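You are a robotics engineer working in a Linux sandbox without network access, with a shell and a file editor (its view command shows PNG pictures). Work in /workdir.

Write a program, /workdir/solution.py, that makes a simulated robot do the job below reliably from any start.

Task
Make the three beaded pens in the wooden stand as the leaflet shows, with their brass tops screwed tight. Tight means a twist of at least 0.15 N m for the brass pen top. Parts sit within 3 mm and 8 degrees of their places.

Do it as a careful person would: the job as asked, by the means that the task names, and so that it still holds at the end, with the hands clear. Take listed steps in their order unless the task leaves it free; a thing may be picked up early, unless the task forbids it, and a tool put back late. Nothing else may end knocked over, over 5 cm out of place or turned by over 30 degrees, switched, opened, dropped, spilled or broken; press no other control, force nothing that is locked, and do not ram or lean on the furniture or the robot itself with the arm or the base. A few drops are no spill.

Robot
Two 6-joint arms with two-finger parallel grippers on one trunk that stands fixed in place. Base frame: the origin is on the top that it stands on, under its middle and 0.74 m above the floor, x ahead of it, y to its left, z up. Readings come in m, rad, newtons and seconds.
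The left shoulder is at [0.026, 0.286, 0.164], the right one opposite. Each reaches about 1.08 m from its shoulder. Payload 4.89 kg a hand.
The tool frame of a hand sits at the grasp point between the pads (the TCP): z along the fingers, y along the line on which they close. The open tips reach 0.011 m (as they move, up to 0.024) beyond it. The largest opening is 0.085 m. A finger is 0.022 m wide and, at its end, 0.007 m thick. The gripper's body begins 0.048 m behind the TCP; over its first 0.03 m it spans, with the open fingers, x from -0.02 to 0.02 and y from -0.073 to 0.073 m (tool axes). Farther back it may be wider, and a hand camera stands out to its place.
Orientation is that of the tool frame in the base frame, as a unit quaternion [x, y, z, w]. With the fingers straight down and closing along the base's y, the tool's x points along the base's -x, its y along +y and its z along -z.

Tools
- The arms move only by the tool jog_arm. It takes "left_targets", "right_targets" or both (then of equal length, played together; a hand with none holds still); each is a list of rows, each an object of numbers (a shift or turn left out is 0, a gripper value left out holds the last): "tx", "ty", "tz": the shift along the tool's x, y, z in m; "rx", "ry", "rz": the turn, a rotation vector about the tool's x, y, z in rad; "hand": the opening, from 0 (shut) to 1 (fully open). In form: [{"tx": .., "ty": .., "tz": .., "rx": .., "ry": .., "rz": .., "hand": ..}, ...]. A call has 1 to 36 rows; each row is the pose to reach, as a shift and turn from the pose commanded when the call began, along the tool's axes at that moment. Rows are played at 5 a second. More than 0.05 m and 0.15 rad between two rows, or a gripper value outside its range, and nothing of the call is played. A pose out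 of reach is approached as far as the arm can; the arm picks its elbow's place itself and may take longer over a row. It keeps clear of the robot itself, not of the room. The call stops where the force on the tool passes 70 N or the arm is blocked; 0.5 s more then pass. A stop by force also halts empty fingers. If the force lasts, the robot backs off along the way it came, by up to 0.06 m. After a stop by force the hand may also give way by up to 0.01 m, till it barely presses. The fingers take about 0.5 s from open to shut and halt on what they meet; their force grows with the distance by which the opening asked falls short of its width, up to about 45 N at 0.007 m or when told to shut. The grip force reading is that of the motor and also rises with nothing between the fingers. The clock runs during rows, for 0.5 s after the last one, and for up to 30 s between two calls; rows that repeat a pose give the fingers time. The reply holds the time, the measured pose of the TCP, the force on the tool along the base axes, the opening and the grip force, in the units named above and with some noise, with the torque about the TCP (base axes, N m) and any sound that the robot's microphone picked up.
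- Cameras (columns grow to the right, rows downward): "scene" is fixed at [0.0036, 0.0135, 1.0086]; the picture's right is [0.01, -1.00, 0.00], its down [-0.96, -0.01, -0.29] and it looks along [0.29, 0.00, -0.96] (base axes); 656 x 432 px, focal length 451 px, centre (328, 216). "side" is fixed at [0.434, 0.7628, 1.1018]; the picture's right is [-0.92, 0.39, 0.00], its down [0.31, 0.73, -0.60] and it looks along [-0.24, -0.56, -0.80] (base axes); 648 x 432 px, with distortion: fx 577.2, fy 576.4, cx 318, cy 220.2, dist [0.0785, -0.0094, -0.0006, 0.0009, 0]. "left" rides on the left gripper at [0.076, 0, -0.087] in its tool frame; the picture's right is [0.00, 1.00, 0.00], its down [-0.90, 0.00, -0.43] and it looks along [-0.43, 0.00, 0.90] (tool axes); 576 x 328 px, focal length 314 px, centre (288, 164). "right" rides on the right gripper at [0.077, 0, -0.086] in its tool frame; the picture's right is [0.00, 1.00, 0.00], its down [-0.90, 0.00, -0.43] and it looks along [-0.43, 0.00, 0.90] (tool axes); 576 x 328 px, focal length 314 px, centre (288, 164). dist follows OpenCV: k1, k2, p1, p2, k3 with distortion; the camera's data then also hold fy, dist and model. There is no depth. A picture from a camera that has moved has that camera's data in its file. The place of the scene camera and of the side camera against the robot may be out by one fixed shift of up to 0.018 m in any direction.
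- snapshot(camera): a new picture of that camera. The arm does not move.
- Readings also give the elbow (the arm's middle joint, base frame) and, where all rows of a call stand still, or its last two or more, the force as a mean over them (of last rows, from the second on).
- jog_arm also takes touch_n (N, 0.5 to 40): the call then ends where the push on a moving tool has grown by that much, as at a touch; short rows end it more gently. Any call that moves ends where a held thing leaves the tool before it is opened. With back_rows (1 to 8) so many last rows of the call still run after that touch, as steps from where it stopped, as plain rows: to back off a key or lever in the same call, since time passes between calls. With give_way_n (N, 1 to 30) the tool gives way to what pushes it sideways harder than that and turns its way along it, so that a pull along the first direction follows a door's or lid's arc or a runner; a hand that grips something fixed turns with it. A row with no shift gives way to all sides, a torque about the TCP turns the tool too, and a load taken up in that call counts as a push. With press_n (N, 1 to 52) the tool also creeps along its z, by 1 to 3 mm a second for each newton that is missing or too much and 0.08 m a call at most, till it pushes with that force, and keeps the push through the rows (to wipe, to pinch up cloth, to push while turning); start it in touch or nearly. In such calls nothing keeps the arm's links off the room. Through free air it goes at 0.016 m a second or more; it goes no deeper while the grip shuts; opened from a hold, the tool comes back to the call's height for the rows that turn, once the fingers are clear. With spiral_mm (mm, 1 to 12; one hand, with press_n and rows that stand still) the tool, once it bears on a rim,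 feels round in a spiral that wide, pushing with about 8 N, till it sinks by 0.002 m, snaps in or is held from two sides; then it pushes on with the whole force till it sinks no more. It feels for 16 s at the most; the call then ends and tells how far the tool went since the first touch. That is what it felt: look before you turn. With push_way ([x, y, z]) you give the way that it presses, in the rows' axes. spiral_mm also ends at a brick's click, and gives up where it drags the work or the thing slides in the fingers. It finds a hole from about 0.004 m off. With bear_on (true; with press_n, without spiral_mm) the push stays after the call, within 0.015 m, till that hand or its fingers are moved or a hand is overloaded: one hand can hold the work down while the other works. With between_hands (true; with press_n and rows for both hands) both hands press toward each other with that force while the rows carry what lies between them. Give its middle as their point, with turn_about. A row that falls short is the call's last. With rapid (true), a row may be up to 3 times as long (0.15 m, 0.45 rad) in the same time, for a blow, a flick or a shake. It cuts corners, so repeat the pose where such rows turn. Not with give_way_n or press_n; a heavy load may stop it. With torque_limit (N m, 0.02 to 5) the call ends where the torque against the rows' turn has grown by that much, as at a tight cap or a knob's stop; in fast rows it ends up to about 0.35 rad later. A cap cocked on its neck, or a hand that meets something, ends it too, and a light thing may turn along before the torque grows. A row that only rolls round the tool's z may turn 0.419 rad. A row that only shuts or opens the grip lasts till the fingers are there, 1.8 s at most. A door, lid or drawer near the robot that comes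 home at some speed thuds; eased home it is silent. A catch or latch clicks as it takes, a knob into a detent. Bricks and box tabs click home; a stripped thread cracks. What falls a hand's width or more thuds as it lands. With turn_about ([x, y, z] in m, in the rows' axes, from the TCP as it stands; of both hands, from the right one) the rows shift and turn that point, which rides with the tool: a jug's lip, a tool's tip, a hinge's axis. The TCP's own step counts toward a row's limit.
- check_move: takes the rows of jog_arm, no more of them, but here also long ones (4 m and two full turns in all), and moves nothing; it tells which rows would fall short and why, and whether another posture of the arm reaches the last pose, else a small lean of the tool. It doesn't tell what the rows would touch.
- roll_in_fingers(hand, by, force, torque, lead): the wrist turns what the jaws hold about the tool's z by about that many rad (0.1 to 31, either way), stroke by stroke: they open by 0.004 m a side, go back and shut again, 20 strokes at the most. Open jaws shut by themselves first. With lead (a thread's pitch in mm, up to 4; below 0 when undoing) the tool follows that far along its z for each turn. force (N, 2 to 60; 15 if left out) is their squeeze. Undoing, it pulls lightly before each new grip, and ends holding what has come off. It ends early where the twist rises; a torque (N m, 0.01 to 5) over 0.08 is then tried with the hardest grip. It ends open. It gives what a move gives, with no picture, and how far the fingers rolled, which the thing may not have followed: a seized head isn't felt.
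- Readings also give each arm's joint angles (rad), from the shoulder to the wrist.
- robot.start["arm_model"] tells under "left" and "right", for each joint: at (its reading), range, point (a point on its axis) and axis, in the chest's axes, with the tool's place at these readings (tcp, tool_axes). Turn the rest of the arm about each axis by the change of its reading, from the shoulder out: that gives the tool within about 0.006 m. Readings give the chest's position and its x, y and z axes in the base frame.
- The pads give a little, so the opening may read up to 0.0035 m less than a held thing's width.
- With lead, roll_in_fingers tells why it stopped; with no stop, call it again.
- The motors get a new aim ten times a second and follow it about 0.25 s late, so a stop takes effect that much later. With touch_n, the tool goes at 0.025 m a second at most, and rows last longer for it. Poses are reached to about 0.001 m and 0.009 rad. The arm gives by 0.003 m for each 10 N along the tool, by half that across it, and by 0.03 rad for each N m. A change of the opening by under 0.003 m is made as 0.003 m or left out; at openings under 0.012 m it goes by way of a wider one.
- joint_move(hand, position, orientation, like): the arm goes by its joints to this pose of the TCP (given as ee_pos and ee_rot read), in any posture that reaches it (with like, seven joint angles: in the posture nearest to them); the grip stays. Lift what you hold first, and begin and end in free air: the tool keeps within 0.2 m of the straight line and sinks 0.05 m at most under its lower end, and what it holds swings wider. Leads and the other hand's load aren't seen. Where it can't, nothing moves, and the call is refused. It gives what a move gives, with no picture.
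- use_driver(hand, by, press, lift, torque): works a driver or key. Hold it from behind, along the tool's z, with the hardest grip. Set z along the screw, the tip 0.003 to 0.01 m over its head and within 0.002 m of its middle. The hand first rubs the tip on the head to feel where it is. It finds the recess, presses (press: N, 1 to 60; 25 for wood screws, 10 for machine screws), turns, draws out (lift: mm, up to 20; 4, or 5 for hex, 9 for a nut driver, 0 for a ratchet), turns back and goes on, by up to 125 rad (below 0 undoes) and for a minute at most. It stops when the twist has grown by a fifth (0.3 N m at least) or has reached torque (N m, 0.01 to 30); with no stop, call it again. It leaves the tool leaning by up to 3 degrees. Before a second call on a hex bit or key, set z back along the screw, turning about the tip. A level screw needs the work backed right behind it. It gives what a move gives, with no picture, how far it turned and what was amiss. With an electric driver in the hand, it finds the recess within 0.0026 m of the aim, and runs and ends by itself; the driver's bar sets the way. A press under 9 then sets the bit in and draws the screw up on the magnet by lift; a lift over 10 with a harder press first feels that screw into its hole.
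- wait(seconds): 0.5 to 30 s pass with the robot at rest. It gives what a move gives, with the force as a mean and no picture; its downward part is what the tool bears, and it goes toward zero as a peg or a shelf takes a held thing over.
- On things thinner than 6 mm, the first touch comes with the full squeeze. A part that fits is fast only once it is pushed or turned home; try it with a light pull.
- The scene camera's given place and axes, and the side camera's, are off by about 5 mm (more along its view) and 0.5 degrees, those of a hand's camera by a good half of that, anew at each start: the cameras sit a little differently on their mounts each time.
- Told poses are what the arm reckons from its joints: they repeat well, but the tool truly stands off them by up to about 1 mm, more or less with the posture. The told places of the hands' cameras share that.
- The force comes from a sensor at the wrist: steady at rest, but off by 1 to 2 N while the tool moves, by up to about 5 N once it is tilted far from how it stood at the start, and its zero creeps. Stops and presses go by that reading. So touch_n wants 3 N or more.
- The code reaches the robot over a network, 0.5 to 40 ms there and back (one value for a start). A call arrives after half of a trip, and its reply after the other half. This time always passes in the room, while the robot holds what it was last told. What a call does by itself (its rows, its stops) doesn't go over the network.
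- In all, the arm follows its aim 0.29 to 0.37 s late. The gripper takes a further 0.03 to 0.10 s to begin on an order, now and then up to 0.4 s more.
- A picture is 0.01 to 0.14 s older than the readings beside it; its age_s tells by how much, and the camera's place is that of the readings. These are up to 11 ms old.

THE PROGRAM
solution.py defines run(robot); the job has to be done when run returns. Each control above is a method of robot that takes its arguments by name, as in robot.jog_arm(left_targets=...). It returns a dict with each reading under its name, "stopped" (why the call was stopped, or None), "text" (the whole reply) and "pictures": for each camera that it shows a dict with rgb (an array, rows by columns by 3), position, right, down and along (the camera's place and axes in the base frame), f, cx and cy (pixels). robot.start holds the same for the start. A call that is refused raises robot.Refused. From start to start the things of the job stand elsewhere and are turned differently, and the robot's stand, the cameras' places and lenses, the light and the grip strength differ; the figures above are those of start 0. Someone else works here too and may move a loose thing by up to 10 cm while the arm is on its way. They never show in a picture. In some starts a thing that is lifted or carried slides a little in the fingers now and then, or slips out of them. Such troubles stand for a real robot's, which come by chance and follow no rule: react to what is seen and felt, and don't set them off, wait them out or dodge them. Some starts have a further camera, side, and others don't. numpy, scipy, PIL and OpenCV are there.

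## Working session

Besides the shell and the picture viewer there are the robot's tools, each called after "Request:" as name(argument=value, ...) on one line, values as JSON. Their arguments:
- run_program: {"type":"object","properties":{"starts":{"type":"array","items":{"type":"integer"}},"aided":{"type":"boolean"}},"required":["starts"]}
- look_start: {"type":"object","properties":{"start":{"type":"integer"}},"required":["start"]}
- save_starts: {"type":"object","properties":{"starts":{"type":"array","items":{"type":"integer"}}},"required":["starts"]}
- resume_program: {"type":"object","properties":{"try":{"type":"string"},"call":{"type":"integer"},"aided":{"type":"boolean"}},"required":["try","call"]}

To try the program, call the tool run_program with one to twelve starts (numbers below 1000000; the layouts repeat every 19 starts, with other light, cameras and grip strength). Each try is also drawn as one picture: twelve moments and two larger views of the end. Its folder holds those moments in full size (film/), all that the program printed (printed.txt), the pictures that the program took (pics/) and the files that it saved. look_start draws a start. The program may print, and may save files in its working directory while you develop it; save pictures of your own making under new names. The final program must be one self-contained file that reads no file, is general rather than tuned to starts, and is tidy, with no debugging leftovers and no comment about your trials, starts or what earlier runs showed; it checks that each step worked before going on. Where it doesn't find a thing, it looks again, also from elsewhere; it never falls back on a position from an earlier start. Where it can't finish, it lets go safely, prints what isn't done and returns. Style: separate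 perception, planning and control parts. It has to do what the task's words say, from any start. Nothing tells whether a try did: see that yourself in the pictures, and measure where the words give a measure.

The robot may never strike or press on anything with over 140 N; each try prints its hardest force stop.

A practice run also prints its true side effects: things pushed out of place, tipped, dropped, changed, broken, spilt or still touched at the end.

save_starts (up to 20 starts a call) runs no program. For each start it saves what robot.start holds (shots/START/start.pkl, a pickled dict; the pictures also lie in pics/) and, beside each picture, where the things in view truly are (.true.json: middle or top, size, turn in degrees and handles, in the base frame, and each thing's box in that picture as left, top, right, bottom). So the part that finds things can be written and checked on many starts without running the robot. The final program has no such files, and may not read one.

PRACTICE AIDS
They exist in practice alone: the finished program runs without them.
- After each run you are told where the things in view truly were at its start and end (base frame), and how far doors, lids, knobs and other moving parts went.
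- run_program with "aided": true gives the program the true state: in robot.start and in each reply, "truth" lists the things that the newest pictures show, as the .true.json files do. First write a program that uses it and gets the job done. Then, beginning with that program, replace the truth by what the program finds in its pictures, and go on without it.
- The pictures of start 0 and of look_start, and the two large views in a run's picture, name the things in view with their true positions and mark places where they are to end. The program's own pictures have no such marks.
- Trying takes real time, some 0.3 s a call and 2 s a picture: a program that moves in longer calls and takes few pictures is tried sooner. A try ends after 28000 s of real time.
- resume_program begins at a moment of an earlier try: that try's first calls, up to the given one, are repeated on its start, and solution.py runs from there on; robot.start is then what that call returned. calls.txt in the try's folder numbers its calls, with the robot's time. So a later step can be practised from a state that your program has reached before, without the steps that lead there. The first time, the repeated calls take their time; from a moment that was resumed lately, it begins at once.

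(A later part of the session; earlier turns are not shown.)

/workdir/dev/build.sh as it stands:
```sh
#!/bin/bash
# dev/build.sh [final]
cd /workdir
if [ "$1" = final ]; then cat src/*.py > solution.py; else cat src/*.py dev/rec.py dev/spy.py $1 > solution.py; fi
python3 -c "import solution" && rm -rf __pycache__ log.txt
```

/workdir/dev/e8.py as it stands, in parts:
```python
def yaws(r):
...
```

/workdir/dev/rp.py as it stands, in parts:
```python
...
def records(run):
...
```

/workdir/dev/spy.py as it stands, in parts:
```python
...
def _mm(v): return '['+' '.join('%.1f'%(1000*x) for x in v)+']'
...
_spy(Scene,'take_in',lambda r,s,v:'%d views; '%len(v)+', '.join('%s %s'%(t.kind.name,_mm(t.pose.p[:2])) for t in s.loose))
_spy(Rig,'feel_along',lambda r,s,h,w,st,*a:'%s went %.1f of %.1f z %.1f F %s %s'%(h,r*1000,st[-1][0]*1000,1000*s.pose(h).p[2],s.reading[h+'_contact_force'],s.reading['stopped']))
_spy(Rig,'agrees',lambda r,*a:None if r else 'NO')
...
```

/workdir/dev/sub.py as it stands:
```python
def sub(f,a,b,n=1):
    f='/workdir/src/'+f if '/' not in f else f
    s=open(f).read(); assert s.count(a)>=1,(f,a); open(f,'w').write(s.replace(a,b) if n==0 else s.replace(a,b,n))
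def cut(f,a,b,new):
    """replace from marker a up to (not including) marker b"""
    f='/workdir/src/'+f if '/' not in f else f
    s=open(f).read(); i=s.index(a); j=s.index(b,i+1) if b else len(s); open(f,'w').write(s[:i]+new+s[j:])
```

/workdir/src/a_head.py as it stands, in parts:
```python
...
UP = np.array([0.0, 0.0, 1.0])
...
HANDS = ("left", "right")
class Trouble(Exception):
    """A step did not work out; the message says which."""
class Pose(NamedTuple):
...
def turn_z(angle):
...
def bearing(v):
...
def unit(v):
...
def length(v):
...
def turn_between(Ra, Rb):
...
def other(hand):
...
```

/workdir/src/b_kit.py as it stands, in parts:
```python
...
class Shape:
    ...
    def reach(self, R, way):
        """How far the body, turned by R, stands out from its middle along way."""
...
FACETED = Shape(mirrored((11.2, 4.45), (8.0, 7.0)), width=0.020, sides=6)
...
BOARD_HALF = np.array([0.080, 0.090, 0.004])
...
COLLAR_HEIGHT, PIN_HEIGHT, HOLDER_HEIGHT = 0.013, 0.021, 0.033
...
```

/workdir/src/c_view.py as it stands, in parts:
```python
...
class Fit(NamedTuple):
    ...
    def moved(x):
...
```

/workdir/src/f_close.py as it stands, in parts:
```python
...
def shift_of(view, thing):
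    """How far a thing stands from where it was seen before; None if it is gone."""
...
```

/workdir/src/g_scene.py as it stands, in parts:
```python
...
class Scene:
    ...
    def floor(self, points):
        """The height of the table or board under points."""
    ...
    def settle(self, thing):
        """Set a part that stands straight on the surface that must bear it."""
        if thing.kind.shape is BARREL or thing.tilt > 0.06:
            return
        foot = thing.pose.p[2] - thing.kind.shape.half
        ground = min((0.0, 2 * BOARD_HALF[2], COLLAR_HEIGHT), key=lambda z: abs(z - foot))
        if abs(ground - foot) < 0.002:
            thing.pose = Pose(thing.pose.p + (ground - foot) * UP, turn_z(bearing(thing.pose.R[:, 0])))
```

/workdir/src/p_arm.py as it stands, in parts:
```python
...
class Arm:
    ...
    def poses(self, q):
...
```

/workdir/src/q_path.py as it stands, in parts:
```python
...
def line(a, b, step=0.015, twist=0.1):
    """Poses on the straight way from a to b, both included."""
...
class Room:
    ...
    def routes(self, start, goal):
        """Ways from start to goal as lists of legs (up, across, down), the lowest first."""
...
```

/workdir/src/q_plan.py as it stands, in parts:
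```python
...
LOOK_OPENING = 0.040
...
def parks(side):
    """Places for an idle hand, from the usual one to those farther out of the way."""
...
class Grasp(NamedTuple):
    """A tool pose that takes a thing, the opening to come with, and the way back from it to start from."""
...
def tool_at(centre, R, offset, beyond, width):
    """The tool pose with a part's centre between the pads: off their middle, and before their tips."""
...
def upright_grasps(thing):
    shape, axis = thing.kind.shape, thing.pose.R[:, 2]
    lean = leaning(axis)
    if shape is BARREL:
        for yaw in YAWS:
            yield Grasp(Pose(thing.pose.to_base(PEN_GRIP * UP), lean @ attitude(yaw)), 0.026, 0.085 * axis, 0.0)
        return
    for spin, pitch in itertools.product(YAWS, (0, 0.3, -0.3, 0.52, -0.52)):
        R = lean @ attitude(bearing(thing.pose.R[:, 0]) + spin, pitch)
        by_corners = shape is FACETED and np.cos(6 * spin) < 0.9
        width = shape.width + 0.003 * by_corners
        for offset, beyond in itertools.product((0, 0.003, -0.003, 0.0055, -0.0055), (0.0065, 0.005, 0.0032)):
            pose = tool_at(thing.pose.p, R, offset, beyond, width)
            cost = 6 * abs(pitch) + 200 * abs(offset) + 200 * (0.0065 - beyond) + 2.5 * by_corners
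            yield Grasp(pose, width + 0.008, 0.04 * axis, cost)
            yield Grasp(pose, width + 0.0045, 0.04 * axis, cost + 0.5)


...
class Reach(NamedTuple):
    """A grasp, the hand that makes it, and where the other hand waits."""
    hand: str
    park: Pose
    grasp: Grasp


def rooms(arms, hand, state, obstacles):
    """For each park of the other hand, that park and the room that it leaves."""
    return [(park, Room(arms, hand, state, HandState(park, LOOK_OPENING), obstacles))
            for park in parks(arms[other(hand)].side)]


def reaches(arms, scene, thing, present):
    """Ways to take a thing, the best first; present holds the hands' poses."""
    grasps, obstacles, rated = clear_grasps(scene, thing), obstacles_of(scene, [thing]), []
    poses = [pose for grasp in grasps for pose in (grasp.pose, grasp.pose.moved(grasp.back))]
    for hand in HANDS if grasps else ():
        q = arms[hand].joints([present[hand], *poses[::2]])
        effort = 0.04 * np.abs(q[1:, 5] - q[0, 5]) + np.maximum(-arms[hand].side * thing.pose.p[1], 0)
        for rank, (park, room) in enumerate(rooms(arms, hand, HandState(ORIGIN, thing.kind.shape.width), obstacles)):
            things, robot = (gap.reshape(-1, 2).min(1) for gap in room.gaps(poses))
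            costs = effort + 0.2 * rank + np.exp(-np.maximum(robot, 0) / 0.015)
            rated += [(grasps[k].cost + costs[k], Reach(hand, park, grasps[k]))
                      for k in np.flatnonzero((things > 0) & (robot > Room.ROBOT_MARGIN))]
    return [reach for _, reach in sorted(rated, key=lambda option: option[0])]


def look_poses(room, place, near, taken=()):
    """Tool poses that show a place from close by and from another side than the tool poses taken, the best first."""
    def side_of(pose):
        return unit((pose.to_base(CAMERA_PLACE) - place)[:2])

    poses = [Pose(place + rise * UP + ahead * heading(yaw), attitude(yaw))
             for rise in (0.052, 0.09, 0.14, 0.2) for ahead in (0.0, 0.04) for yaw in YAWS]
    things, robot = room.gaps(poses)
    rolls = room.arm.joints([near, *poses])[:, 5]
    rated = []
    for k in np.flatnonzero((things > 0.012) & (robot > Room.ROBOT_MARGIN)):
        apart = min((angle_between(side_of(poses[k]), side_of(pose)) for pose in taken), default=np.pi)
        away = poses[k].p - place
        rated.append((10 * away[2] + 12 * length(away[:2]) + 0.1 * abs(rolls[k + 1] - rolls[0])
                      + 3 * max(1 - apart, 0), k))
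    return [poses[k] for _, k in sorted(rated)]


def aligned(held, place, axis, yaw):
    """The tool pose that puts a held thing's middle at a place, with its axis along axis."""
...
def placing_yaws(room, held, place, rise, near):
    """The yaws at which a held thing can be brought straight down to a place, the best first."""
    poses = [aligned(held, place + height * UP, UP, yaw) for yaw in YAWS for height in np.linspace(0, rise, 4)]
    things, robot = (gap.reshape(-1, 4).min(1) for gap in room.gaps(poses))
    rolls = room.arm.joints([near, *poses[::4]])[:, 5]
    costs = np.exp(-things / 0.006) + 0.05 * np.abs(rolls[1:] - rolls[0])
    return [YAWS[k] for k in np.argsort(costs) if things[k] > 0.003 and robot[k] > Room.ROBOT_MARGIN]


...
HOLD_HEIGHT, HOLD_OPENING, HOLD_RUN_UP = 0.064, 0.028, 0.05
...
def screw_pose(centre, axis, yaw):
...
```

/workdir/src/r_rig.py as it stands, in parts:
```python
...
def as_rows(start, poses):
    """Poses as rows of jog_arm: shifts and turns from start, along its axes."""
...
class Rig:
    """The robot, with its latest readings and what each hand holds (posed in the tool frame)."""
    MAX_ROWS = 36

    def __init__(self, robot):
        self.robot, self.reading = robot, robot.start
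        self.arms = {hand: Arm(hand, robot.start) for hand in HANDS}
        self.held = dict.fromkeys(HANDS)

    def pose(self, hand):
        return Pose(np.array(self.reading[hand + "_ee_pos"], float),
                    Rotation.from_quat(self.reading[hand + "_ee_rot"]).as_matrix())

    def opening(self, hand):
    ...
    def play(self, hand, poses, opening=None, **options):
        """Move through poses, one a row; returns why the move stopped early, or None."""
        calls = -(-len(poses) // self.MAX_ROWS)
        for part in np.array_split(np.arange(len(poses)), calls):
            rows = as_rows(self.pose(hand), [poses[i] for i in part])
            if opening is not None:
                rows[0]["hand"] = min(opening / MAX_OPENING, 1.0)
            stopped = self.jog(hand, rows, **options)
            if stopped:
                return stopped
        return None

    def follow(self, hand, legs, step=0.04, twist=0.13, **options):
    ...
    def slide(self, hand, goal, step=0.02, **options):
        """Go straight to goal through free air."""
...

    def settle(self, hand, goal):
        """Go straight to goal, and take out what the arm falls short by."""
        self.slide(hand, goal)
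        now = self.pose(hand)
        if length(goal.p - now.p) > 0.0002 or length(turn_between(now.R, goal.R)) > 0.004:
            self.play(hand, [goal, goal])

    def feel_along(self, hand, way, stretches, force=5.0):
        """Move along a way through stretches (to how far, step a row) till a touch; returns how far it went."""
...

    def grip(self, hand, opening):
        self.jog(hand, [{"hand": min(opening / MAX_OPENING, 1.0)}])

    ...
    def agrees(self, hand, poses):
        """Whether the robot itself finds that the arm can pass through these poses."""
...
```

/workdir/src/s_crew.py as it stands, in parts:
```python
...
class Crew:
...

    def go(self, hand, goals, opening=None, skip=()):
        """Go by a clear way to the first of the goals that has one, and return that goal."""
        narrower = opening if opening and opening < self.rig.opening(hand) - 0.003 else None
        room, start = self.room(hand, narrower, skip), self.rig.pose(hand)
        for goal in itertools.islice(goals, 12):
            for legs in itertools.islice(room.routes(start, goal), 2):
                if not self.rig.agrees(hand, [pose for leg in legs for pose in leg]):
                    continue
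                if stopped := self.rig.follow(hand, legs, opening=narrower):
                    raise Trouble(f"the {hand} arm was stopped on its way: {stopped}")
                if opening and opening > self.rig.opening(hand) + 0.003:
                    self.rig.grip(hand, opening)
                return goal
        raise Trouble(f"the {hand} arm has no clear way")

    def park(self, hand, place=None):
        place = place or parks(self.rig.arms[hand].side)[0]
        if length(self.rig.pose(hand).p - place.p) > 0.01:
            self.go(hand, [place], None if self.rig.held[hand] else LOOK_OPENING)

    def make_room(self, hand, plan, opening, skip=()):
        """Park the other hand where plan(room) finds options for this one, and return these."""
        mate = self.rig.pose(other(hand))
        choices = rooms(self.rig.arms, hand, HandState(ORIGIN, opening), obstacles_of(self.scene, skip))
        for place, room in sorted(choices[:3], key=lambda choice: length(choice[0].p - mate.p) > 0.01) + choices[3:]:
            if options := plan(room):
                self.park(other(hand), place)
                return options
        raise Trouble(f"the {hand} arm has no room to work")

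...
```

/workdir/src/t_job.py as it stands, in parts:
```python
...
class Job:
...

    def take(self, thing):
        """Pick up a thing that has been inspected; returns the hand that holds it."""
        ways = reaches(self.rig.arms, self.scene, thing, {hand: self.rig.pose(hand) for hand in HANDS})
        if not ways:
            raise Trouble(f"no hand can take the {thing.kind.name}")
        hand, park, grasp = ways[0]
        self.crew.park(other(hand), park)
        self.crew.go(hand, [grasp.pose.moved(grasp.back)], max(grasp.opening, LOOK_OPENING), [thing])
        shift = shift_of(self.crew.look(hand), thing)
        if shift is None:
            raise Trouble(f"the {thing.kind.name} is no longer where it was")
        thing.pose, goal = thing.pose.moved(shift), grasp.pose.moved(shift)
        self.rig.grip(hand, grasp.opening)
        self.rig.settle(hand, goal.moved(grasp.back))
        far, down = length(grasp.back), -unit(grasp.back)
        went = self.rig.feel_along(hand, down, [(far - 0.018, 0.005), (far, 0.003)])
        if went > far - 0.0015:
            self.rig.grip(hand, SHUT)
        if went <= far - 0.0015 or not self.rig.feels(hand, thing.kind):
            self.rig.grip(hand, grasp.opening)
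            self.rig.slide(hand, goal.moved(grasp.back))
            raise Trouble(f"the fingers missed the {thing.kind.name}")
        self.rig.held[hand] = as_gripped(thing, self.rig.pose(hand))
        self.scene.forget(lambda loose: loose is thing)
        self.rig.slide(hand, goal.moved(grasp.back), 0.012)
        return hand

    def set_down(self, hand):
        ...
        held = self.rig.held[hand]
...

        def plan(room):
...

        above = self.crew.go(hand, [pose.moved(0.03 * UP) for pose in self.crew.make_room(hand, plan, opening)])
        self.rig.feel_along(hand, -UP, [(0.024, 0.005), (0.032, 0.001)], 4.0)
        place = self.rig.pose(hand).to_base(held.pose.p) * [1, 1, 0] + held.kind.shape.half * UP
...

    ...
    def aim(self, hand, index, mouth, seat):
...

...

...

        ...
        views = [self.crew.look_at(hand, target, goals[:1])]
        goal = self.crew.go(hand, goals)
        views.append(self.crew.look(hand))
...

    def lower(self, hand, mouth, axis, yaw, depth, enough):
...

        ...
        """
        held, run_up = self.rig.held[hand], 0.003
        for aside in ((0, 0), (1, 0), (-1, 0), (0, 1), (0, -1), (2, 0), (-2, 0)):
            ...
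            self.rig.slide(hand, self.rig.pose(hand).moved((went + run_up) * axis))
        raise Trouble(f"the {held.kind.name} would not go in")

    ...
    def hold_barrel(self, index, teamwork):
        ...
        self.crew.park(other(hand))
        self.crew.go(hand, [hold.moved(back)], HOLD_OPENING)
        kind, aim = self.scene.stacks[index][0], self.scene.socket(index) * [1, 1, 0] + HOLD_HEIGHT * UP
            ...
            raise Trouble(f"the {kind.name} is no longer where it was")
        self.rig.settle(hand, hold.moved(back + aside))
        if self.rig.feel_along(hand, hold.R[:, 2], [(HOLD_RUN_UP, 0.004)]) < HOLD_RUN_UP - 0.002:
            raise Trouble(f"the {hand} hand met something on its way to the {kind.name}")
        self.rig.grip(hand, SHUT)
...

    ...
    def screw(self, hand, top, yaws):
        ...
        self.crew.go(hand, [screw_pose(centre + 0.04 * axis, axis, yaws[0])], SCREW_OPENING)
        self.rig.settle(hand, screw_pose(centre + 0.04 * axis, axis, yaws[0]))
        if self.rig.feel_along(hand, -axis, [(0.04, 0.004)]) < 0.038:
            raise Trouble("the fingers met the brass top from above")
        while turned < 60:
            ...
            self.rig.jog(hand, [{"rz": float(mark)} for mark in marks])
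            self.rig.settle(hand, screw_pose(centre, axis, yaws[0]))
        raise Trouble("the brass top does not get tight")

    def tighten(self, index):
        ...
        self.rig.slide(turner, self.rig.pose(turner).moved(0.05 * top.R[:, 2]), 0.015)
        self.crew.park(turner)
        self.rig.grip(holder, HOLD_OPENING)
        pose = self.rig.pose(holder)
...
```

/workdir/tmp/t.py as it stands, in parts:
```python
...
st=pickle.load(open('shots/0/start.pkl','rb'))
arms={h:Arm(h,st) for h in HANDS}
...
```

```bash
cd /workdir && python3 - <<'E'
import sys; sys.path.insert(0,'dev')
from sub import *
sub('q_plan.py','''        by_corners = shape is FACETED and np.cos(6 * spin) < 0.9
        width = shape.width + 0.003 * by_corners
''','''        wide_way = shape is FACETED and np.cos(6 * spin) > -0.9
        width = shape.width + 0.003 * (shape is FACETED)
''')
sub('q_plan.py','2.5 * by_corners','1.5 * wide_way')
sub('q_plan.py','''        width = shape.width + 0.003 * (shape is FACETED)
''','')
sub('q_plan.py','''            pose = tool_at(thing.pose.p, R, offset, beyond, width)
''','''            pose = tool_at(thing.pose.p, R, offset, beyond, shape.width)
''')
sub('q_plan.py','''            yield Grasp(pose, width + 0.008, 0.04 * axis, cost)
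            yield Grasp(pose, width + 0.0045, 0.04 * axis, cost + 0.5)
''','''            yield Grasp(pose, 2 * shape.radius + 0.008, 0.04 * axis, cost)
            yield Grasp(pose, 2 * shape.radius + 0.0045, 0.04 * axis, cost + 0.5)
''')
sub('q_plan.py','np.exp(-np.maximum(robot, 0) / 0.015)','tightness(robot)')
sub('q_plan.py','''def rooms(arms''','''def tightness(gap):
    """The cost of a small gap within the robot, where the arm may refuse to go."""
    return 2 * np.exp((0.018 - np.maximum(gap, 0)) / 0.008)


def rooms(arms''')
sub('q_plan.py','''                      + 3 * max(1 - apart, 0), k))''','''                      + 3 * max(1 - apart, 0) + tightness(robot[k]), k))''')
sub('q_plan.py','''    costs = np.exp(-things / 0.006) + 0.05 * np.abs(rolls[1:] - rolls[0])''','''    costs = np.exp(-things / 0.006) + 0.05 * np.abs(rolls[1:] - rolls[0]) + tightness(robot)''')
sub('q_plan.py','''    park: Pose
    grasp: Grasp

''','''    park: Pose
    grasp: Grasp

    def resembles(self, reach):
        return (self.hand == reach.hand and length(self.park.p - reach.park.p) < 0.01
                and length(turn_between(self.grasp.pose.R, reach.grasp.pose.R)) < 0.29)

''')
sub('r_rig.py','length(turn_between(now.R, goal.R)) > 0.004','length(turn_between(now.R, goal.R)) > 0.008')
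sub('r_rig.py','length(goal.p - now.p) > 0.0002','length(goal.p - now.p) > 0.00025')
cut('g_scene.py','''        ground = min((0.0''',None,'''        grounds = (2 * BOARD_HALF[2], COLLAR_HEIGHT) if self.floor(thing.pose.p) > 0 else (0.0,)
        ground = min(grounds, key=lambda z: abs(z + 0.0007 - foot))
        if abs(ground - foot) < 0.003:
            thing.pose = Pose(thing.pose.p + (ground - foot) * UP, turn_z(bearing(thing.pose.R[:, 0])))


''')
cut('s_crew.py','    def go(self','    def park(','''    def try_going(self, hand, goals, opening=None, skip=(), onward=np.zeros(3)):
        """Go by a clear way to the first of the goals that has one, and from which the arm can also
        shift by onward. Returns that goal, or None."""
        narrower = opening if opening and opening < self.rig.opening(hand) - 0.003 else None
        room, start = self.room(hand, narrower, skip), self.rig.pose(hand)
        for goal in itertools.islice(goals, 16):
            for legs in itertools.islice(room.routes(start, goal), 2):
                if not self.rig.agrees(hand, [pose for leg in legs for pose in leg] + line(goal, goal.moved(onward))):
                    continue
                if stopped := self.rig.follow(hand, legs, opening=narrower):
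                    raise Trouble(f"the {hand} arm was stopped on its way: {stopped}")
                if opening and opening > self.rig.opening(hand) + 0.003:
                    self.rig.grip(hand, opening)
                return goal
        return None

    def go(self, hand, goals, *how, **more):
        goal = self.try_going(hand, goals, *how, **more)
        if goal is None:
            raise Trouble(f"the {hand} arm has no clear way")
        return goal

''')
cut('t_job.py','    def take(self','        shift = shift_of(','''    def approach(self, thing):
        """Bring a hand over a thing, ready to take it; returns the hand and its grasp."""
        ways = reaches(self.rig.arms, self.scene, thing, {hand: self.rig.pose(hand) for hand in HANDS})
        for _ in range(24):
            if not ways:
                break
            hand, park, grasp = way = ways[0]
            self.crew.park(other(hand), park)
            if self.crew.try_going(hand, [grasp.pose.moved(grasp.back)], LOOK_OPENING, [thing], -1.04 * grasp.back):
                return hand, grasp
            ways = [reach for reach in ways if not reach.resembles(way)]
        raise Trouble(f"no hand can take the {thing.kind.name}")

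    def take(self, thing):
        """Pick up a thing that has been inspected; returns the hand that holds it."""
        hand, grasp = self.approach(thing)
''')
sub('t_job.py','goal = self.crew.go(hand, goals)','goal = self.crew.go(hand, goals, onward=(seat - hover - 0.003) * UP)')
sub('t_job.py','''        above = self.crew.go(hand, [pose.moved(0.03 * UP) for pose in self.crew.make_room(hand, plan, opening)])
''','''        goals = [pose.moved(0.03 * UP) for pose in self.crew.make_room(hand, plan, opening)]
        above = self.crew.go(hand, goals, onward=-0.032 * UP)
''')
sub('t_job.py','self.crew.go(hand, [hold.moved(back)], HOLD_OPENING)','self.crew.go(hand, [hold.moved(back)], HOLD_OPENING, onward=-back)')
E
dev/build.sh
```

```text
(no output)
```

Request:
run_program(starts=[0], aided=true)

```text
start 0: the program ran to its end; ended at 344 s after 209 calls; force stops 0; side effects: pn bead20 is still touched; picture: runs/020_start0/film.png
truly, at the start (base frame, m): wooden pen stand middle [0.209, -0.041, 0.02], turned -100.0 degrees; red round bead middle [0.244, 0.248, 0.016], turned 38.0 degrees; white disc bead middle [0.305, 0.17, 0.018], turned -90.0 degrees; green faceted bead middle [0.255, 0.332, 0.007], turned 65.0 degrees; gold beadable pen middle [0.29, -0.35, 0.075], turned -90.0 degrees; teal faceted bead middle [0.394, 0.318, 0.007], turned -153.0 degrees; blue round bead middle [0.306, 0.017, 0.008], turned -170.0 degrees; orange disc bead middle [0.305, 0.23, 0.018], turned -90.0 degrees; pink beadable pen middle [0.29, -0.23, 0.075], turned -90.0 degrees; yellow disc bead middle [0.195, 0.23, 0.018], turned -90.0 degrees; purple faceted bead middle [0.142, 0.253, 0.007], turned 156.0 degrees; pink round bead middle [0.247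, 0.192, 0.016], turned -170.0 degrees; blue beadable pen middle [0.29, -0.29, 0.075], turned -90.0 degrees; brass pen top middle [0.375, -0.28, 0.008], turned 44.0 degrees; brass pen top middle [0.241, -0.243, 0.016], turned -9.0 degrees; brass pen top middle [0.238, -0.333, 0.016], turned 167.0 degrees
truly, at the end (base frame, m): wooden pen stand middle [0.209, -0.041, 0.02], turned -100.0 degrees; red round bead middle [0.22, 0.023, 0.104], turned 28.0 degrees; white disc bead middle [0.305, 0.17, 0.018], turned -90.0 degrees; green faceted bead middle [0.255, 0.332, 0.007], turned 65.0 degrees; gold beadable pen middle [0.22, 0.023, 0.075], turned -14.0 degrees; teal faceted bead middle [0.21, -0.04, 0.103], turned 151.0 degrees; blue round bead middle [0.306, 0.017, 0.008], turned -170.0 degrees; orange disc bead middle [0.305, 0.23, 0.018], turned -90.0 degrees; pink beadable pen middle [0.21, -0.041, 0.075], turned -62.0 degrees; yellow disc bead middle [0.194, 0.229, 0.058], turned -91.0 degrees; purple faceted bead middle [0.142, 0.253, 0.007], turned 156.0 degrees; pink round bead middle [0.247, 0.192, 0.016], turned -170.0 degrees; blue beadable pen middle [0.198, -0.105, 0.075], turned -107.0 degrees; brass pen top middle [0.375, -0.28, 0.008], turned 44.0 degrees; brass pen top middle [0.241, -0.243, 0.016], turned -9.0 degrees; brass pen top middle [0.238, -0.333, 0.016], turned 167.0 degrees
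 in park
    self.go(hand, [place], None if self.rig.held[hand] else LOOK_OPENING)
    ~~~~~~~^^^^^^^^^^^^^^^^^^^^^^^^^^^^^^^^^^^^^^^^^^^^^^^^^^^^^^^^^^^^^^
  File "solution.py", line 1732, in go
    raise Trouble(f"the {hand} arm has no clear way")
<run_path>.Trouble: the left arm has no clear way
```

```bash
cd /workdir && dev/L 020 170 | tail -n 22; dev/C 020 200 209; cat > tmp/a.py <<'E'
import sys; sys.path.insert(0,'dev')
from lib import *
r=records('runs/020_start0')
for n,kw,rep in r[::-1]:
    if n=='jog_arm': print({k:v for k,v in rep.items() if 'ee_' in k}); break
E
python3 tmp/a.py
```

```text
  #168 t264 study_part teal faceted bead n2 [394.1 317.9 7.7] tilt 0.6 sup 0.79 hits 105 ERR[0.1 -0.1 0.7] ttilt 0
  #168 t264 reaches teal faceted bead 670 left cost 0.3
  #171 t272 shift_of [0.3 -0.1 0.0] ERR[0.4 -0.3 0.0] ttilt 0
  #175 t279 feel_along left went 39.7 of 40.0 z 26.7 F [0.0, 0.4, 1.2] None
  #177 t282 take left opening 20.1
  #183 t290 study_held was [-0.3 0.0 19.7] now [-0.3 0.0 19.6] tilt 179.2 sup 0.83 hits 95 ERR[0.3 -0.2 0.4] ttilt 0
  #183 t290 fit_stand [209.3 -41.4 0.0] tilt 0.0 sup 0.64 hits 242 d[0.1 -0.6 0.0]
  #183 t290 study_last pink pen n2 [209.6 -41.2 52.0] tilt 0.4 sup 0.76 hits 24 ERR[-0.2 -0.1 0.5] ttilt 0
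  #183 t290 study_rod tip [209.8 -40.4 143.0] ERR[-0.7 0.3 0.5] ttilt 0
  #186 t298 feel_along left went 50.4 of 51.5 z 122.6 F [-0.4, 0.2, 3.3] None
  #189 t301 study_last teal faceted bead n1 [210.1 -40.8 103.0] tilt 0.0 sup 0.87 hits 30 ERR[0.1 -0.8 0.0] ttilt 0
  #189 t301 add DONE teal faceted bead cpu 43
  #189 t301 reaches yellow disc bead 349 right cost 0.6
  #198 t325 study_part yellow disc bead n2 [195.3 230.1 20.2] tilt 0.1 sup 0.97 hits 74 ERR[0.3 0.1 2.2] ttilt 0
  #198 t325 reaches yellow disc bead 440 right cost 0.3
  #203 t334 shift_of [0.3 -0.1 0.0] ERR[0.6 0.0 0.0] ttilt 0
  #207 t341 feel_along right went 40.1 of 40.0 z 35.2 F [0.3, 0.6, 1.1] None
  #209 t344 take right opening 23.1
  #209 t344 add TROUBLE the left arm has no clear way
<run_path>.Trouble: the left arm has no clear way

END calls 209 t 344
#200 jog_arm {'left_targets': "11 rows last {'tx': -0.0807, 'ty': -0.2414, 'tz': -0.1595, 'rx': -0.008, 'ry': 0.002, 'rz': -0.004}"}
   t 331.6 [0.421, 0.1793, 0.5191] F [-0.3, 1.1, -0.2] T [-0.15, -0.05, 0.0] o 0.0401
#201 check_move {'right_targets': "13 rows last {'tx': 0.0385, 'ty': -0.0002, 'tz': 0.1813, 'rx': 0.0008, 'ry': -0.0019, 'rz': -0.5666}"}
    every row is in reach
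#202 jog_arm {'right_targets': "8 rows last {'tx': 0.0386, 'ty': -0.0002, 'tz': 0.1397, 'rx': 0.0008, 'ry': -0.0019, 'rz': -0.5666}"}
   t 333.9 [0.1953, 0.2296, 0.0753] F [0.0, -0.1, 0.7] T [0.01, 0.02, 0.02] o 0.0405
#203 snapshot {'camera': 'right'}
#204 jog_arm {'right_targets': "1 rows last {'hand': 0.3751}"}
   t 335.1 [0.1953, 0.2296, 0.0752] F [-0.1, -0.1, 0.7] T [0.02, 0.0, 0.02] o 0.0323
#205 jog_arm {'right_targets': "4 rows last {'tx': -0.0005, 'ty': 0.0001, 'tz': -0.0004, 'rx': 0.0034, 'ry': -0.0029, 'rz': 0.0028}"}
   t 336.6 [0.195, 0.2308, 0.0762] F [-0.3, -0.2, 0.2] T [0.03, -0.05, 0.0] o 0.0323
#206 jog_arm {'right_targets': "2 rows last {'tx': 0.0002, 'ty': -0.0009, 'tz': 0.0006, 'rx': -0.0034, 'ry': 0.0029, 'rz': -0.0062}"}
   t 337.7 [0.1961, 0.2295, 0.0753] F [-0.3, -0.1, 0.4] T [0.0, -0.03, 0.01] o 0.0323
#207 jog_arm {'right_targets': "12 rows last {'tx': -0.0001, 'ty': -0.0001, 'tz': 0.04}", 'touch_n': 5.0}
   t 340.8 [0.1962, 0.2301, 0.0352] F [0.3, 0.6, 1.1] T [-0.09, 0.04, 0.02] o 0.0323
#208 jog_arm {'right_targets': '1 rows last {}'}
   t 341.9 [0.1962, 0.2301, 0.0353] F [0.2, 0.7, 1.3] T [-0.09, 0.03, 0.01] o 0.0231
#209 jog_arm {'right_targets': "7 rows last {'tx': 0.0006, 'ty': 0.0006, 'tz': -0.0403, 'rx': 0.0034, 'ry': -0.0029, 'rz': 0.0028}"}
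   t 343.9 [0.1951, 0.23, 0.0758] F [0.1, -0.6, 0.7] T [0.08, 0.02, -0.01] o 0.0231
{'left_ee_pos': [0.421, 0.1794, 0.5191], 'left_ee_rot': [0.002, 1.0, 0.002, -0.002], 'right_ee_pos': [0.1951, 0.23, 0.0758], 'right_ee_rot': [-0.405, 0.914, -0.001, 0.002]}
```

```bash
cd /workdir && python3 - <<'E'
import sys; sys.path.insert(0,'dev')
from sub import *
sub('r_rig.py','''        calls = -(-len(poses) // self.MAX_ROWS)
        for part in np.array_split(np.arange(len(poses)), calls):
            rows = as_rows(self.pose(hand), [poses[i] for i in part])
''','''        calls = -(-len(poses) // self.MAX_ROWS)
        for part in np.array_split(np.arange(len(poses)), calls):
            start, goals = self.pose(hand), [poses[i] for i in part]
            if all(length(turn_between(start.R, goal.R)) < self.LEAST_TURN for goal in goals):
                goals = [Pose(goal.p, start.R) for goal in goals]
            rows = as_rows(start, goals)
''')
sub('r_rig.py','''    MAX_ROWS = 36
''','''    MAX_ROWS = 36
    LEAST_TURN = 0.012  # The wrist does not follow smaller turns, and asking for them only shifts the tool.
''')
cut('r_rig.py','    def settle(','    def grip(','''    def feel_along(self, hand, start, way, stretches, force=5.0, opening=None):
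        """Move from about start along a way, through stretches (to how far, step a row), till a touch.

        Returns how far from start the hand has got.
        """
        marks = [0.0]
        for end, step in stretches:
            if end > marks[-1]:
                marks += list(np.linspace(marks[-1], end, int((end - marks[-1]) / step) + 2)[1:])
        self.play(hand, [start.moved(mark * way) for mark in marks + marks[-1:]], opening, touch_n=force)
        return float((self.pose(hand).p - start.p) @ way)

''')
sub('t_job.py','''        self.rig.grip(hand, grasp.opening)
        self.rig.settle(hand, goal.moved(grasp.back))
        far, down = length(grasp.back), -unit(grasp.back)
        went = self.rig.feel_along(hand, down, [(far - 0.018, 0.005), (far, 0.003)])
''','''        far, down = length(grasp.back), -unit(grasp.back)
        self.rig.play(hand, [goal.moved(0.85 * grasp.back)] * 2, grasp.opening)
        went = 0.15 * far + self.rig.feel_along(hand, goal.moved(0.85 * grasp.back), down,
                                                [(0.85 * far - 0.018, 0.005), (0.85 * far, 0.003)])
''')
sub('t_job.py','self.rig.feel_along(hand, -UP, [(0.024','self.rig.feel_along(hand, above, -UP, [(0.024')
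cut('t_job.py','''        held, run_up = self.rig.held[hand], 0.003''','''        raise Trouble(f"the {held.kind.name} would not''','''        held, run_up = self.rig.held[hand], 0.004
        stretches = [(run_up + min(0.004, depth), 0.0012), (run_up + depth - 0.004, 0.005),
                     (run_up + depth + 0.0015, 0.0012)]
        for aside in ((0, 0), (1, 0), (-1, 0), (0, 1), (0, -1), (2, 0), (-2, 0)):
            self.rig.slide(hand, aligned(held, mouth + 0.011 * axis, axis, yaw))
            R = self.rig.pose(hand).R
            start = Pose(mouth + run_up * axis + R @ (np.array([*aside, 0]) * 0.0012 - held.pose.p), R)
            self.rig.slide(hand, start)
            went = self.rig.feel_along(hand, start, -axis, stretches, 4.0) - run_up
            if went > enough:
                return went
            self.rig.slide(hand, start)
''')
sub('t_job.py','''        self.rig.settle(hand, hold.moved(back + aside))
        if self.rig.feel_along(hand, hold.R[:, 2], [(HOLD_RUN_UP, 0.004)]) < HOLD_RUN_UP - 0.002:
''','''        self.rig.slide(hand, hold.moved(0.8 * back + aside))
        went = self.rig.feel_along(hand, hold.moved(0.8 * back + aside), hold.R[:, 2], [(0.8 * HOLD_RUN_UP, 0.004)])
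        if went < 0.8 * HOLD_RUN_UP - 0.002:
''')
sub('t_job.py','''        self.rig.settle(hand, screw_pose(centre + 0.04 * axis, axis, yaws[0]))
        if self.rig.feel_along(hand, -axis, [(0.04, 0.004)]) < 0.038:
''','''        above = screw_pose(centre + 0.03 * axis, axis, yaws[0])
        self.rig.slide(hand, above)
        if self.rig.feel_along(hand, above, -axis, [(0.03, 0.004)]) < 0.028:
''')
sub('t_job.py','self.rig.settle(hand, screw_pose(centre, axis, yaws[0]))','self.rig.play(hand, [screw_pose(centre, axis, yaws[0])] * 2)')
sub('t_job.py','''        self.crew.park(turner)
''','''        self.crew.go(turner, parks(self.rig.arms[turner].side))
''')
cut('s_crew.py','    def park(','    def make_room','''    def park(self, hand, place=None):
        """Send a hand to a park; the other hand first goes to one of its own if it bars the way."""
        place = place or parks(self.rig.arms[hand].side)[0]
        opening = None if self.rig.held[hand] else LOOK_OPENING
        if length(self.rig.pose(hand).p - place.p) > 0.01 and not self.try_going(hand, [place], opening):
            self.go(other(hand), parks(self.rig.arms[other(hand)].side))
            self.go(hand, [place], opening)

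''')
sub('dev/spy.py' if 0 else '/workdir/dev/spy.py',"lambda r,s,h,w,st,*a:'%s went %.1f of %.1f z %.1f F %s %s'%(h,r*1000,st[-1][0]*1000,1000*s.pose(h).p[2],s.reading[h+'_contact_force'],s.reading['stopped'])",
"lambda r,s,h,p,w,st,*a:'%s went %.1f of %.1f z %.1f off %s F %s %s'%(h,r*1000,st[-1][0]*1000,1000*s.pose(h).p[2],_mm((s.pose(h).p-p.p-r*w)@p.R[:,:2]),s.reading[h+'_contact_force'],(s.reading['stopped'] or '')[:18])")
E
dev/build.sh
```

```text
(no output)
```

Request:
run_program(starts=[0], aided=true)

```text
start 0: the program ran to its end; ended at 1290 s after 731 calls; force stops 0; side effects: none; picture: runs/021_start0/film.png
truly, at the start (base frame, m): wooden pen stand middle [0.209, -0.041, 0.02], turned -100.0 degrees; red round bead middle [0.244, 0.248, 0.016], turned 38.0 degrees; white disc bead middle [0.305, 0.17, 0.018], turned -90.0 degrees; green faceted bead middle [0.255, 0.332, 0.007], turned 65.0 degrees; gold beadable pen middle [0.29, -0.35, 0.075], turned -90.0 degrees; teal faceted bead middle [0.394, 0.318, 0.007], turned -153.0 degrees; blue round bead middle [0.306, 0.017, 0.008], turned -170.0 degrees; orange disc bead middle [0.305, 0.23, 0.018], turned -90.0 degrees; pink beadable pen middle [0.29, -0.23, 0.075], turned -90.0 degrees; yellow disc bead middle [0.195, 0.23, 0.018], turned -90.0 degrees; purple faceted bead middle [0.142, 0.253, 0.007], turned 156.0 degrees; pink round bead middle [0.247, 0.192, 0.016], turned -170.0 degrees; blue beadable pen middle [0.29, -0.29, 0.075], turned -90.0 degrees; brass pen top middle [0.375, -0.28, 0.008], turned 44.0 degrees; brass pen top middle [0.241, -0.243, 0.016], turned -9.0 degrees; brass pen top middle [0.238, -0.333, 0.016], turned 167.0 degrees
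truly, at the end (base frame, m): wooden pen stand middle [0.209, -0.042, 0.02], turned -100.0 degrees; red round bead middle [0.22, 0.022, 0.104], turned 32.0 degrees; white disc bead middle [0.22, 0.022, 0.117], turned -111.0 degrees; green faceted bead middle [0.22, 0.022, 0.129], turned 60.0 degrees; gold beadable pen middle [0.22, 0.022, 0.075], turned -15.0 degrees; teal faceted bead middle [0.209, -0.042, 0.103], turned 145.0 degrees; blue round bead middle [0.209, -0.042, 0.118], turned -152.0 degrees; orange disc bead middle [0.209, -0.042, 0.131], turned -139.0 degrees; pink beadable pen middle [0.209, -0.042, 0.075], turned -49.0 degrees; yellow disc bead middle [0.201, -0.106, 0.101], turned -90.0 degrees; purple faceted bead middle [0.201, -0.106, 0.113], turned 120.0 degrees; pink round bead middle [0.202, -0.106, 0.128], turned 162.0 degrees; blue beadable pen middle [0.2, -0.106, 0.075], turned -104.0 degrees; brass pen top middle [0.209, -0.042, 0.145], turned 86.0 degrees; brass pen top middle [0.202, -0.106, 0.145], turned 7.0 degrees; brass pen top middle [0.22, 0.022, 0.145], turned -162.0 degrees
```

```bash
cd /workdir; dev/L 021 150 | grep -v "fit_stand\|reaches\|shift_of" | tail -n +30 | grep -v stroke | cut -c3-140
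```

```text
#132 t217 study_last red round bead n1 [220.2 24.2 104.0] tilt 0.0 sup 0.77 hits 22 ERR[0.2 0.2 0.0] ttilt 0
#132 t217 add DONE red round bead cpu 33
#141 t233 study_part teal faceted bead n2 [394.1 318.1 7.9] tilt 0.8 sup 0.79 hits 105 ERR[0.1 0.1 0.9] ttilt 0
#146 t244 feel_along left went 34.3 of 34.0 z 26.0 off [0.2 -0.5] F [-0.1, 0.3, 0.6] 
#148 t247 take left opening 20.1
#154 t255 study_held was [-0.2 0.0 19.0] now [-0.3 -0.1 18.9] tilt 178.7 sup 0.78 hits 89 ERR[0.2 -0.4 0.6] ttilt 0
#154 t255 study_last pink pen n2 [208.7 -41.1 52.0] tilt 0.2 sup 0.78 hits 25 ERR[-0.2 0.0 0.5] ttilt 0
#154 t255 study_rod tip [208.7 -40.8 143.0] ERR[-0.4 -0.0 0.5] ttilt 0
#157 t263 feel_along left went 50.8 of 52.5 z 122.1 off [-0.5 0.3] F [-0.4, 0.0, 1.2] stopped in row 22 
#160 t267 study_last teal faceted bead n1 [209.3 -41.6 103.1] tilt 0.0 sup 0.88 hits 31 ERR[0.3 -0.6 0.1] ttilt 0
#160 t267 add DONE teal faceted bead cpu 43
#169 t287 study_part yellow disc bead n2 [195.4 229.9 18.7] tilt 0.7 sup 0.97 hits 76 ERR[0.4 -0.1 0.7] ttilt 0
#176 t301 feel_along right went 34.5 of 34.0 z 35.1 off [0.8 0.1] F [0.4, 0.2, 0.3] 
#178 t304 take right opening 23.5
#188 t320 study_held was [-0.8 -0.0 17.3] now [-0.5 0.0 17.2] tilt 178.8 sup 0.87 hits 113 ERR[0.5 0.7 0.2] ttilt 0
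#188 t320 study_last navy pen n2 [198.3 -104.6 52.0] tilt 0.3 sup 0.57 hits 18 ERR[0.3 0.3 0.5] ttilt 0
#188 t320 study_rod tip [198.2 -105.2 143.0] ERR[0.1 0.1 0.5] ttilt 0
#191 t329 feel_along right went 51.0 of 52.5 z 118.2 off [-0.6 -0.2] F [0.1, 0.5, 1.9] stopped in row 22 
#194 t332 study_last yellow disc bead n1 [198.4 -105.3 101.0] tilt 0.0 sup 0.89 hits 35 ERR[0.4 -0.3 0.0] ttilt 0
#194 t332 add DONE yellow disc bead cpu 53
#203 t348 study_part white disc bead n2 [305.1 169.8 18.4] tilt 0.4 sup 0.81 hits 113 ERR[0.1 -0.2 0.4] ttilt 0
#208 t358 feel_along left went 33.5 of 34.0 z 36.1 off [-0.3 0.2] F [-0.9, 0.6, 0.6] 
#210 t361 take left opening 23.5
#216 t368 study_held was [0.1 -0.0 18.2] now [0.2 -0.0 18.2] tilt 178.7 sup 0.86 hits 104 ERR[-0.6 -0.4 0.3] ttilt 0
#216 t368 study_last red round bead n2 [219.8 23.8 104.1] tilt 0.0 sup 0.82 hits 43 ERR[-0.2 -0.2 0.1] ttilt 0
#216 t368 study_rod tip [219.7 23.9 143.1] ERR[0.0 -0.6 0.6] ttilt 0
#219 t376 feel_along left went 35.2 of 36.5 z 135.1 off [-0.0 -0.9] F [-0.3, 0.2, 1.5] stopped in row 19 
#222 t379 study_last white disc bead n1 [219.9 24.0 117.1] tilt 0.0 sup 0.89 hits 36 ERR[-0.1 -0.0 0.1] ttilt 0
#222 t379 add DONE white disc bead cpu 63
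#229 t392 study_part blue round bead n2 [305.8 16.8 8.6] tilt 0.6 sup 0.82 hits 90 ERR[-0.2 -0.2 0.6] ttilt 0
#234 t402 feel_along left went 33.8 of 34.0 z 26.1 off [0.6 0.2] F [-0.4, -0.1, 1.1] 
#236 t405 take left opening 17.7
#242 t413 study_held was [-0.6 -0.0 18.1] now [-0.5 0.2 18.1] tilt 178.2 sup 0.60 hits 65 ERR[-0.0 -0.9 -0.1] ttilt 0
#242 t413 study_last teal faceted bead n2 [208.4 -41.5 103.1] tilt 0.0 sup 0.89 hits 68 ERR[-0.6 -0.5 0.1] ttilt 0
#242 t413 study_rod tip [208.5 -41.2 143.1] ERR[-0.4 0.2 0.6] ttilt 0
#245 t421 feel_along left went 37.3 of 38.5 z 135.9 off [-0.2 0.8] F [-0.4, 0.1, 3.4] 
#248 t425 study_last blue round bead n1 [209.1 -40.6 118.0] tilt 0.0 sup 0.69 hits 19 ERR[0.1 -0.6 0.0] ttilt 0
#248 t425 add DONE blue round bead cpu 71
#255 t436 study_part purple faceted bead n2 [142.1 253.4 9.5] tilt 0.7 sup 0.96 hits 94 ERR[0.1 0.4 2.5] ttilt 0
#262 t454 feel_along right went 33.5 of 34.0 z 27.7 off [0.3 -0.2] F [0.6, -0.2, 0.4] 
#264 t457 take right opening 20.1
#274 t473 study_held was [-0.3 0.0 21.8] now [-0.4 -0.1 21.8] tilt 165.3 sup 0.80 hits 88 ERR[-0.5 0.1 0.1] ttilt 0
#274 t473 study_last yellow disc bead n2 [197.9 -105.1 101.2] tilt 0.0 sup 0.82 hits 64 ERR[-0.1 -0.1 0.2] ttilt 0
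#274 t473 study_rod tip [198.0 -105.2 143.2] ERR[-0.0 -0.0 0.7] ttilt 0
#277 t481 feel_along right went 41.1 of 42.5 z 134.1 off [0.2 -0.6] F [0.0, -0.3, 4.6] 
#280 t485 study_last purple faceted bead n1 [198.3 -105.5 113.1] tilt 0.0 sup 0.83 hits 33 ERR[0.3 -0.5 0.1] ttilt 0
#280 t485 add DONE purple faceted bead cpu 80
#287 t502 study_part green faceted bead n2 [255.2 332.2 8.9] tilt 2.0 sup 0.81 hits 101 ERR[0.2 0.2 1.9] ttilt 0
#294 t513 feel_along right went 34.0 of 34.0 z 26.3 off [0.5 -0.1] F [0.0, 0.1, 0.5] 
#296 t516 take right opening 22.8
#302 t523 study_held was [5.0 -0.0 19.3] now [5.6 0.0 19.3] tilt 177.4 sup 0.73 hits 99 ERR[0.1 -0.3 0.3] ttilt 0
#302 t523 study_last white disc bead n2 [219.9 24.2 117.0] tilt 0.0 sup 0.88 hits 66 ERR[-0.1 0.2 -0.0] ttilt 0
#302 t523 study_rod tip [220.0 24.4 143.0] ERR[0.1 -0.3 0.5] ttilt 0
#305 t531 feel_along right went 25.4 of 26.5 z 148.1 off [-0.2 0.2] F [0.0, 0.3, 3.4] 
#308 t534 study_last green faceted bead n1 [219.8 24.1 129.2] tilt 0.0 sup 0.82 hits 34 ERR[-0.2 0.1 0.2] ttilt 0
#308 t534 add DONE green faceted bead cpu 88
#317 t550 study_part orange disc bead n2 [305.0 230.2 18.8] tilt 0.1 sup 0.90 hits 126 ERR[0.0 0.2 0.8] ttilt 0
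#322 t560 feel_along left went 34.4 of 34.0 z 35.2 off [-0.4 -0.1] F [-0.4, 1.0, 0.6] 
#324 t563 take left opening 23.5
#330 t569 study_held was [0.5 0.0 17.2] now [0.6 -0.0 17.2] tilt 179.5 sup 0.90 hits 111 ERR[-0.0 -0.1 0.2] ttilt 0
#330 t569 study_last blue round bead n2 [209.0 -41.0 117.9] tilt 0.0 sup 0.76 hits 43 ERR[-0.0 -1.0 -0.1] ttilt 0
#330 t569 study_rod tip [208.9 -40.8 142.9] ERR[0.0 -0.1 0.4] ttilt 0
#333 t576 feel_along left went 21.0 of 22.5 z 148.1 off [-0.5 0.4] F [-0.1, 0.7, 1.3] stopped in row 16 
#336 t580 study_last orange disc bead n1 [209.0 -41.4 131.1] tilt 0.0 sup 0.84 hits 36 ERR[0.0 -0.4 0.1] ttilt 0
#336 t580 add DONE orange disc bead cpu 96
#343 t591 study_part pink round bead n2 [247.0 192.1 16.5] tilt 2.5 sup 0.75 hits 82 ERR[0.0 0.1 0.5] ttilt 0
#348 t601 feel_along left went 33.9 of 34.0 z 34.0 off [0.4 0.3] F [-0.7, 1.1, 0.5] 
#350 t604 take left opening 17.7
#356 t613 study_held was [-0.3 -0.0 18.0] now [0.3 -0.0 18.0] tilt 174.1 sup 0.64 hits 69 ERR[-0.1 0.5 0.1] ttilt 0
#356 t613 study_last purple faceted bead n2 [198.4 -105.7 113.1] tilt 0.0 sup 0.72 hits 58 ERR[0.4 -0.7 0.1] ttilt 0
#356 t613 study_rod tip [198.4 -105.6 143.1] ERR[0.2 -0.3 0.6] ttilt 0
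#359 t619 feel_along left went 17.6 of 28.5 z 155.4 off [-0.1 0.2] F [-0.6, 0.7, -0.5] stopped in row 12 
#362 t622 study_last pink round bead n1 [198.0 -105.1 128.0] tilt 0.0 sup 0.54 hits 16 ERR[0.0 0.9 0.0] ttilt 0
#362 t622 add DONE pink round bead cpu 104
#370 t641 study_part brass top n2 [237.9 -333.3 16.4] tilt 1.2 sup 0.91 hits 43 ERR[-0.1 -0.3 0.4] ttilt 0
#377 t656 feel_along left went 33.9 of 34.0 z 34.3 off [0.1 0.6] F [-0.6, 0.8, 0.7] 
#379 t660 take left opening 16.0
#385 t666 study_held was [-0.1 -0.0 18.2] now [-0.3 -0.0 18.2] tilt 175.8 sup 0.95 hits 48 ERR[-0.3 -0.2 -0.2] ttilt 0
#385 t666 study_last green faceted bead n2 [219.8 23.7 129.4] tilt 0.0 sup 0.87 hits 76 ERR[-0.2 -0.3 0.4] ttilt 0
#385 t666 study_rod tip [220.0 23.6 143.4] ERR[0.0 0.3 0.9] ttilt 0
#388 t672 feel_along left went 6.5 of 7.5 z 167.3 off [-0.3 0.4] F [-1.3, 0.4, 0.7] stopped in row 10 
#391 t676 study_last brass top n1 [219.5 23.1 149.3] tilt 0.0 sup 0.89 hits 29 ERR[-0.5 0.1 0.3] ttilt 0
#391 t676 add DONE brass top cpu 112
#400 t692 study_part brass top n2 [375.1 -280.3 8.2] tilt 0.4 sup 0.93 hits 68 ERR[0.1 -0.3 0.2] ttilt 0
#405 t702 feel_along right went 33.9 of 34.0 z 26.3 off [-0.0 -0.1] F [0.6, 0.4, 0.7] 
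#407 t705 take right opening 15.6
#413 t714 study_held was [0.1 0.0 18.1] now [0.0 0.0 18.1] tilt 177.6 sup 0.97 hits 47 ERR[0.1 0.0 0.0] ttilt 0
#413 t714 study_last orange disc bead n2 [209.2 -40.9 131.3] tilt 0.0 sup 0.77 hits 66 ERR[0.2 0.1 0.3] ttilt 0
#413 t714 study_rod tip [209.1 -40.9 143.3] ERR[-0.0 0.4 0.8] ttilt 0
#416 t720 feel_along right went 6.5 of 7.5 z 167.1 off [-0.2 0.4] F [0.5, 0.5, 2.5] 
#419 t723 study_last brass top n1 [209.6 -40.6 149.3] tilt 0.0 sup 0.81 hits 28 ERR[0.6 0.4 0.3] ttilt 0
#419 t723 add DONE brass top cpu 120
#428 t741 study_part brass top n2 [240.9 -243.0 15.6] tilt 1.2 sup 0.94 hits 45 ERR[-0.1 0.0 -0.4] ttilt 0
#435 t757 feel_along left went 33.7 of 34.0 z 34.5 off [-0.1 -0.3] F [-0.8, 0.3, 0.6] 
#437 t760 take left opening 15.6
#447 t778 study_held was [0.0 0.0 18.3] now [-0.3 0.0 18.3] tilt 177.0 sup 0.93 hits 43 ERR[0.1 -0.3 -0.1] ttilt 0
#447 t778 study_last pink round bead n2 [197.5 -105.1 128.1] tilt 0.0 sup 0.47 hits 30 ERR[-0.5 -0.1 0.1] ttilt 0
#447 t778 study_rod tip [197.5 -105.1 143.1] ERR[-0.6 -0.3 0.6] ttilt 0
#450 t784 feel_along left went 6.3 of 7.5 z 167.2 off [-0.8 0.2] F [-0.2, 0.6, 2.8] 
#453 t787 study_last brass top n1 [201.2 -107.2 149.3] tilt 0.0 sup 0.96 hits 32 ERR[0.2 -0.2 0.3] ttilt 2
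#453 t787 add DONE brass top cpu 130
#457 t797 barrel_aside [0.1 -0.1 0.0]
#459 t802 feel_along left went 40.2 of 40.0 z 70.2 off [0.3 0.2] F [2.9, 0.1, 2.1] 
#460 t803 hold_barrel 
#466 t814 study_last brass top n2 [220.0 23.0 149.4] tilt 0.0 sup 0.91 hits 45 ERR[0.0 -0.0 0.4] ttilt 0
#470 t820 feel_along right went 29.6 of 30.0 z 167.8 off [0.2 -0.2] F [0.4, 0.8, 1.5] 
#513 t917 tighten DONE 0
#516 t923 barrel_aside [0.1 0.4 0.0]
#518 t928 feel_along left went 39.3 of 40.0 z 72.3 off [0.2 -0.3] F [2.8, -0.3, 1.3] 
#519 t929 hold_barrel 
#526 t939 study_last brass top n2 [209.1 -40.8 149.8] tilt 0.0 sup 0.74 hits 17 ERR[0.1 0.2 0.8] ttilt 0
#529 t942 study_last brass top n3 [209.2 -41.1 149.5] tilt 0.0 sup 0.75 hits 40 ERR[0.2 -0.1 0.5] ttilt 0
#533 t950 feel_along right went 29.5 of 30.0 z 167.9 off [-0.1 -0.1] F [0.5, 0.9, 0.9] 
#661 t1125 tighten DONE 1
#667 t1141 barrel_aside [0.0 -0.3 0.0]
#669 t1146 feel_along right went 40.1 of 40.0 z 70.0 off [0.6 -0.5] F [0.5, 0.5, 1.6] 
#670 t1147 hold_barrel 
#676 t1160 study_last brass top n2 [202.0 -105.9 149.0] tilt 0.0 sup 0.94 hits 45 ERR[0.0 0.1 0.0] ttilt 2
#680 t1169 feel_along left went 29.6 of 30.0 z 167.4 off [0.0 -0.5] F [-0.4, 0.2, 0.7] 
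#728 t1283 tighten DONE 2
D calls 731 t 1290
```

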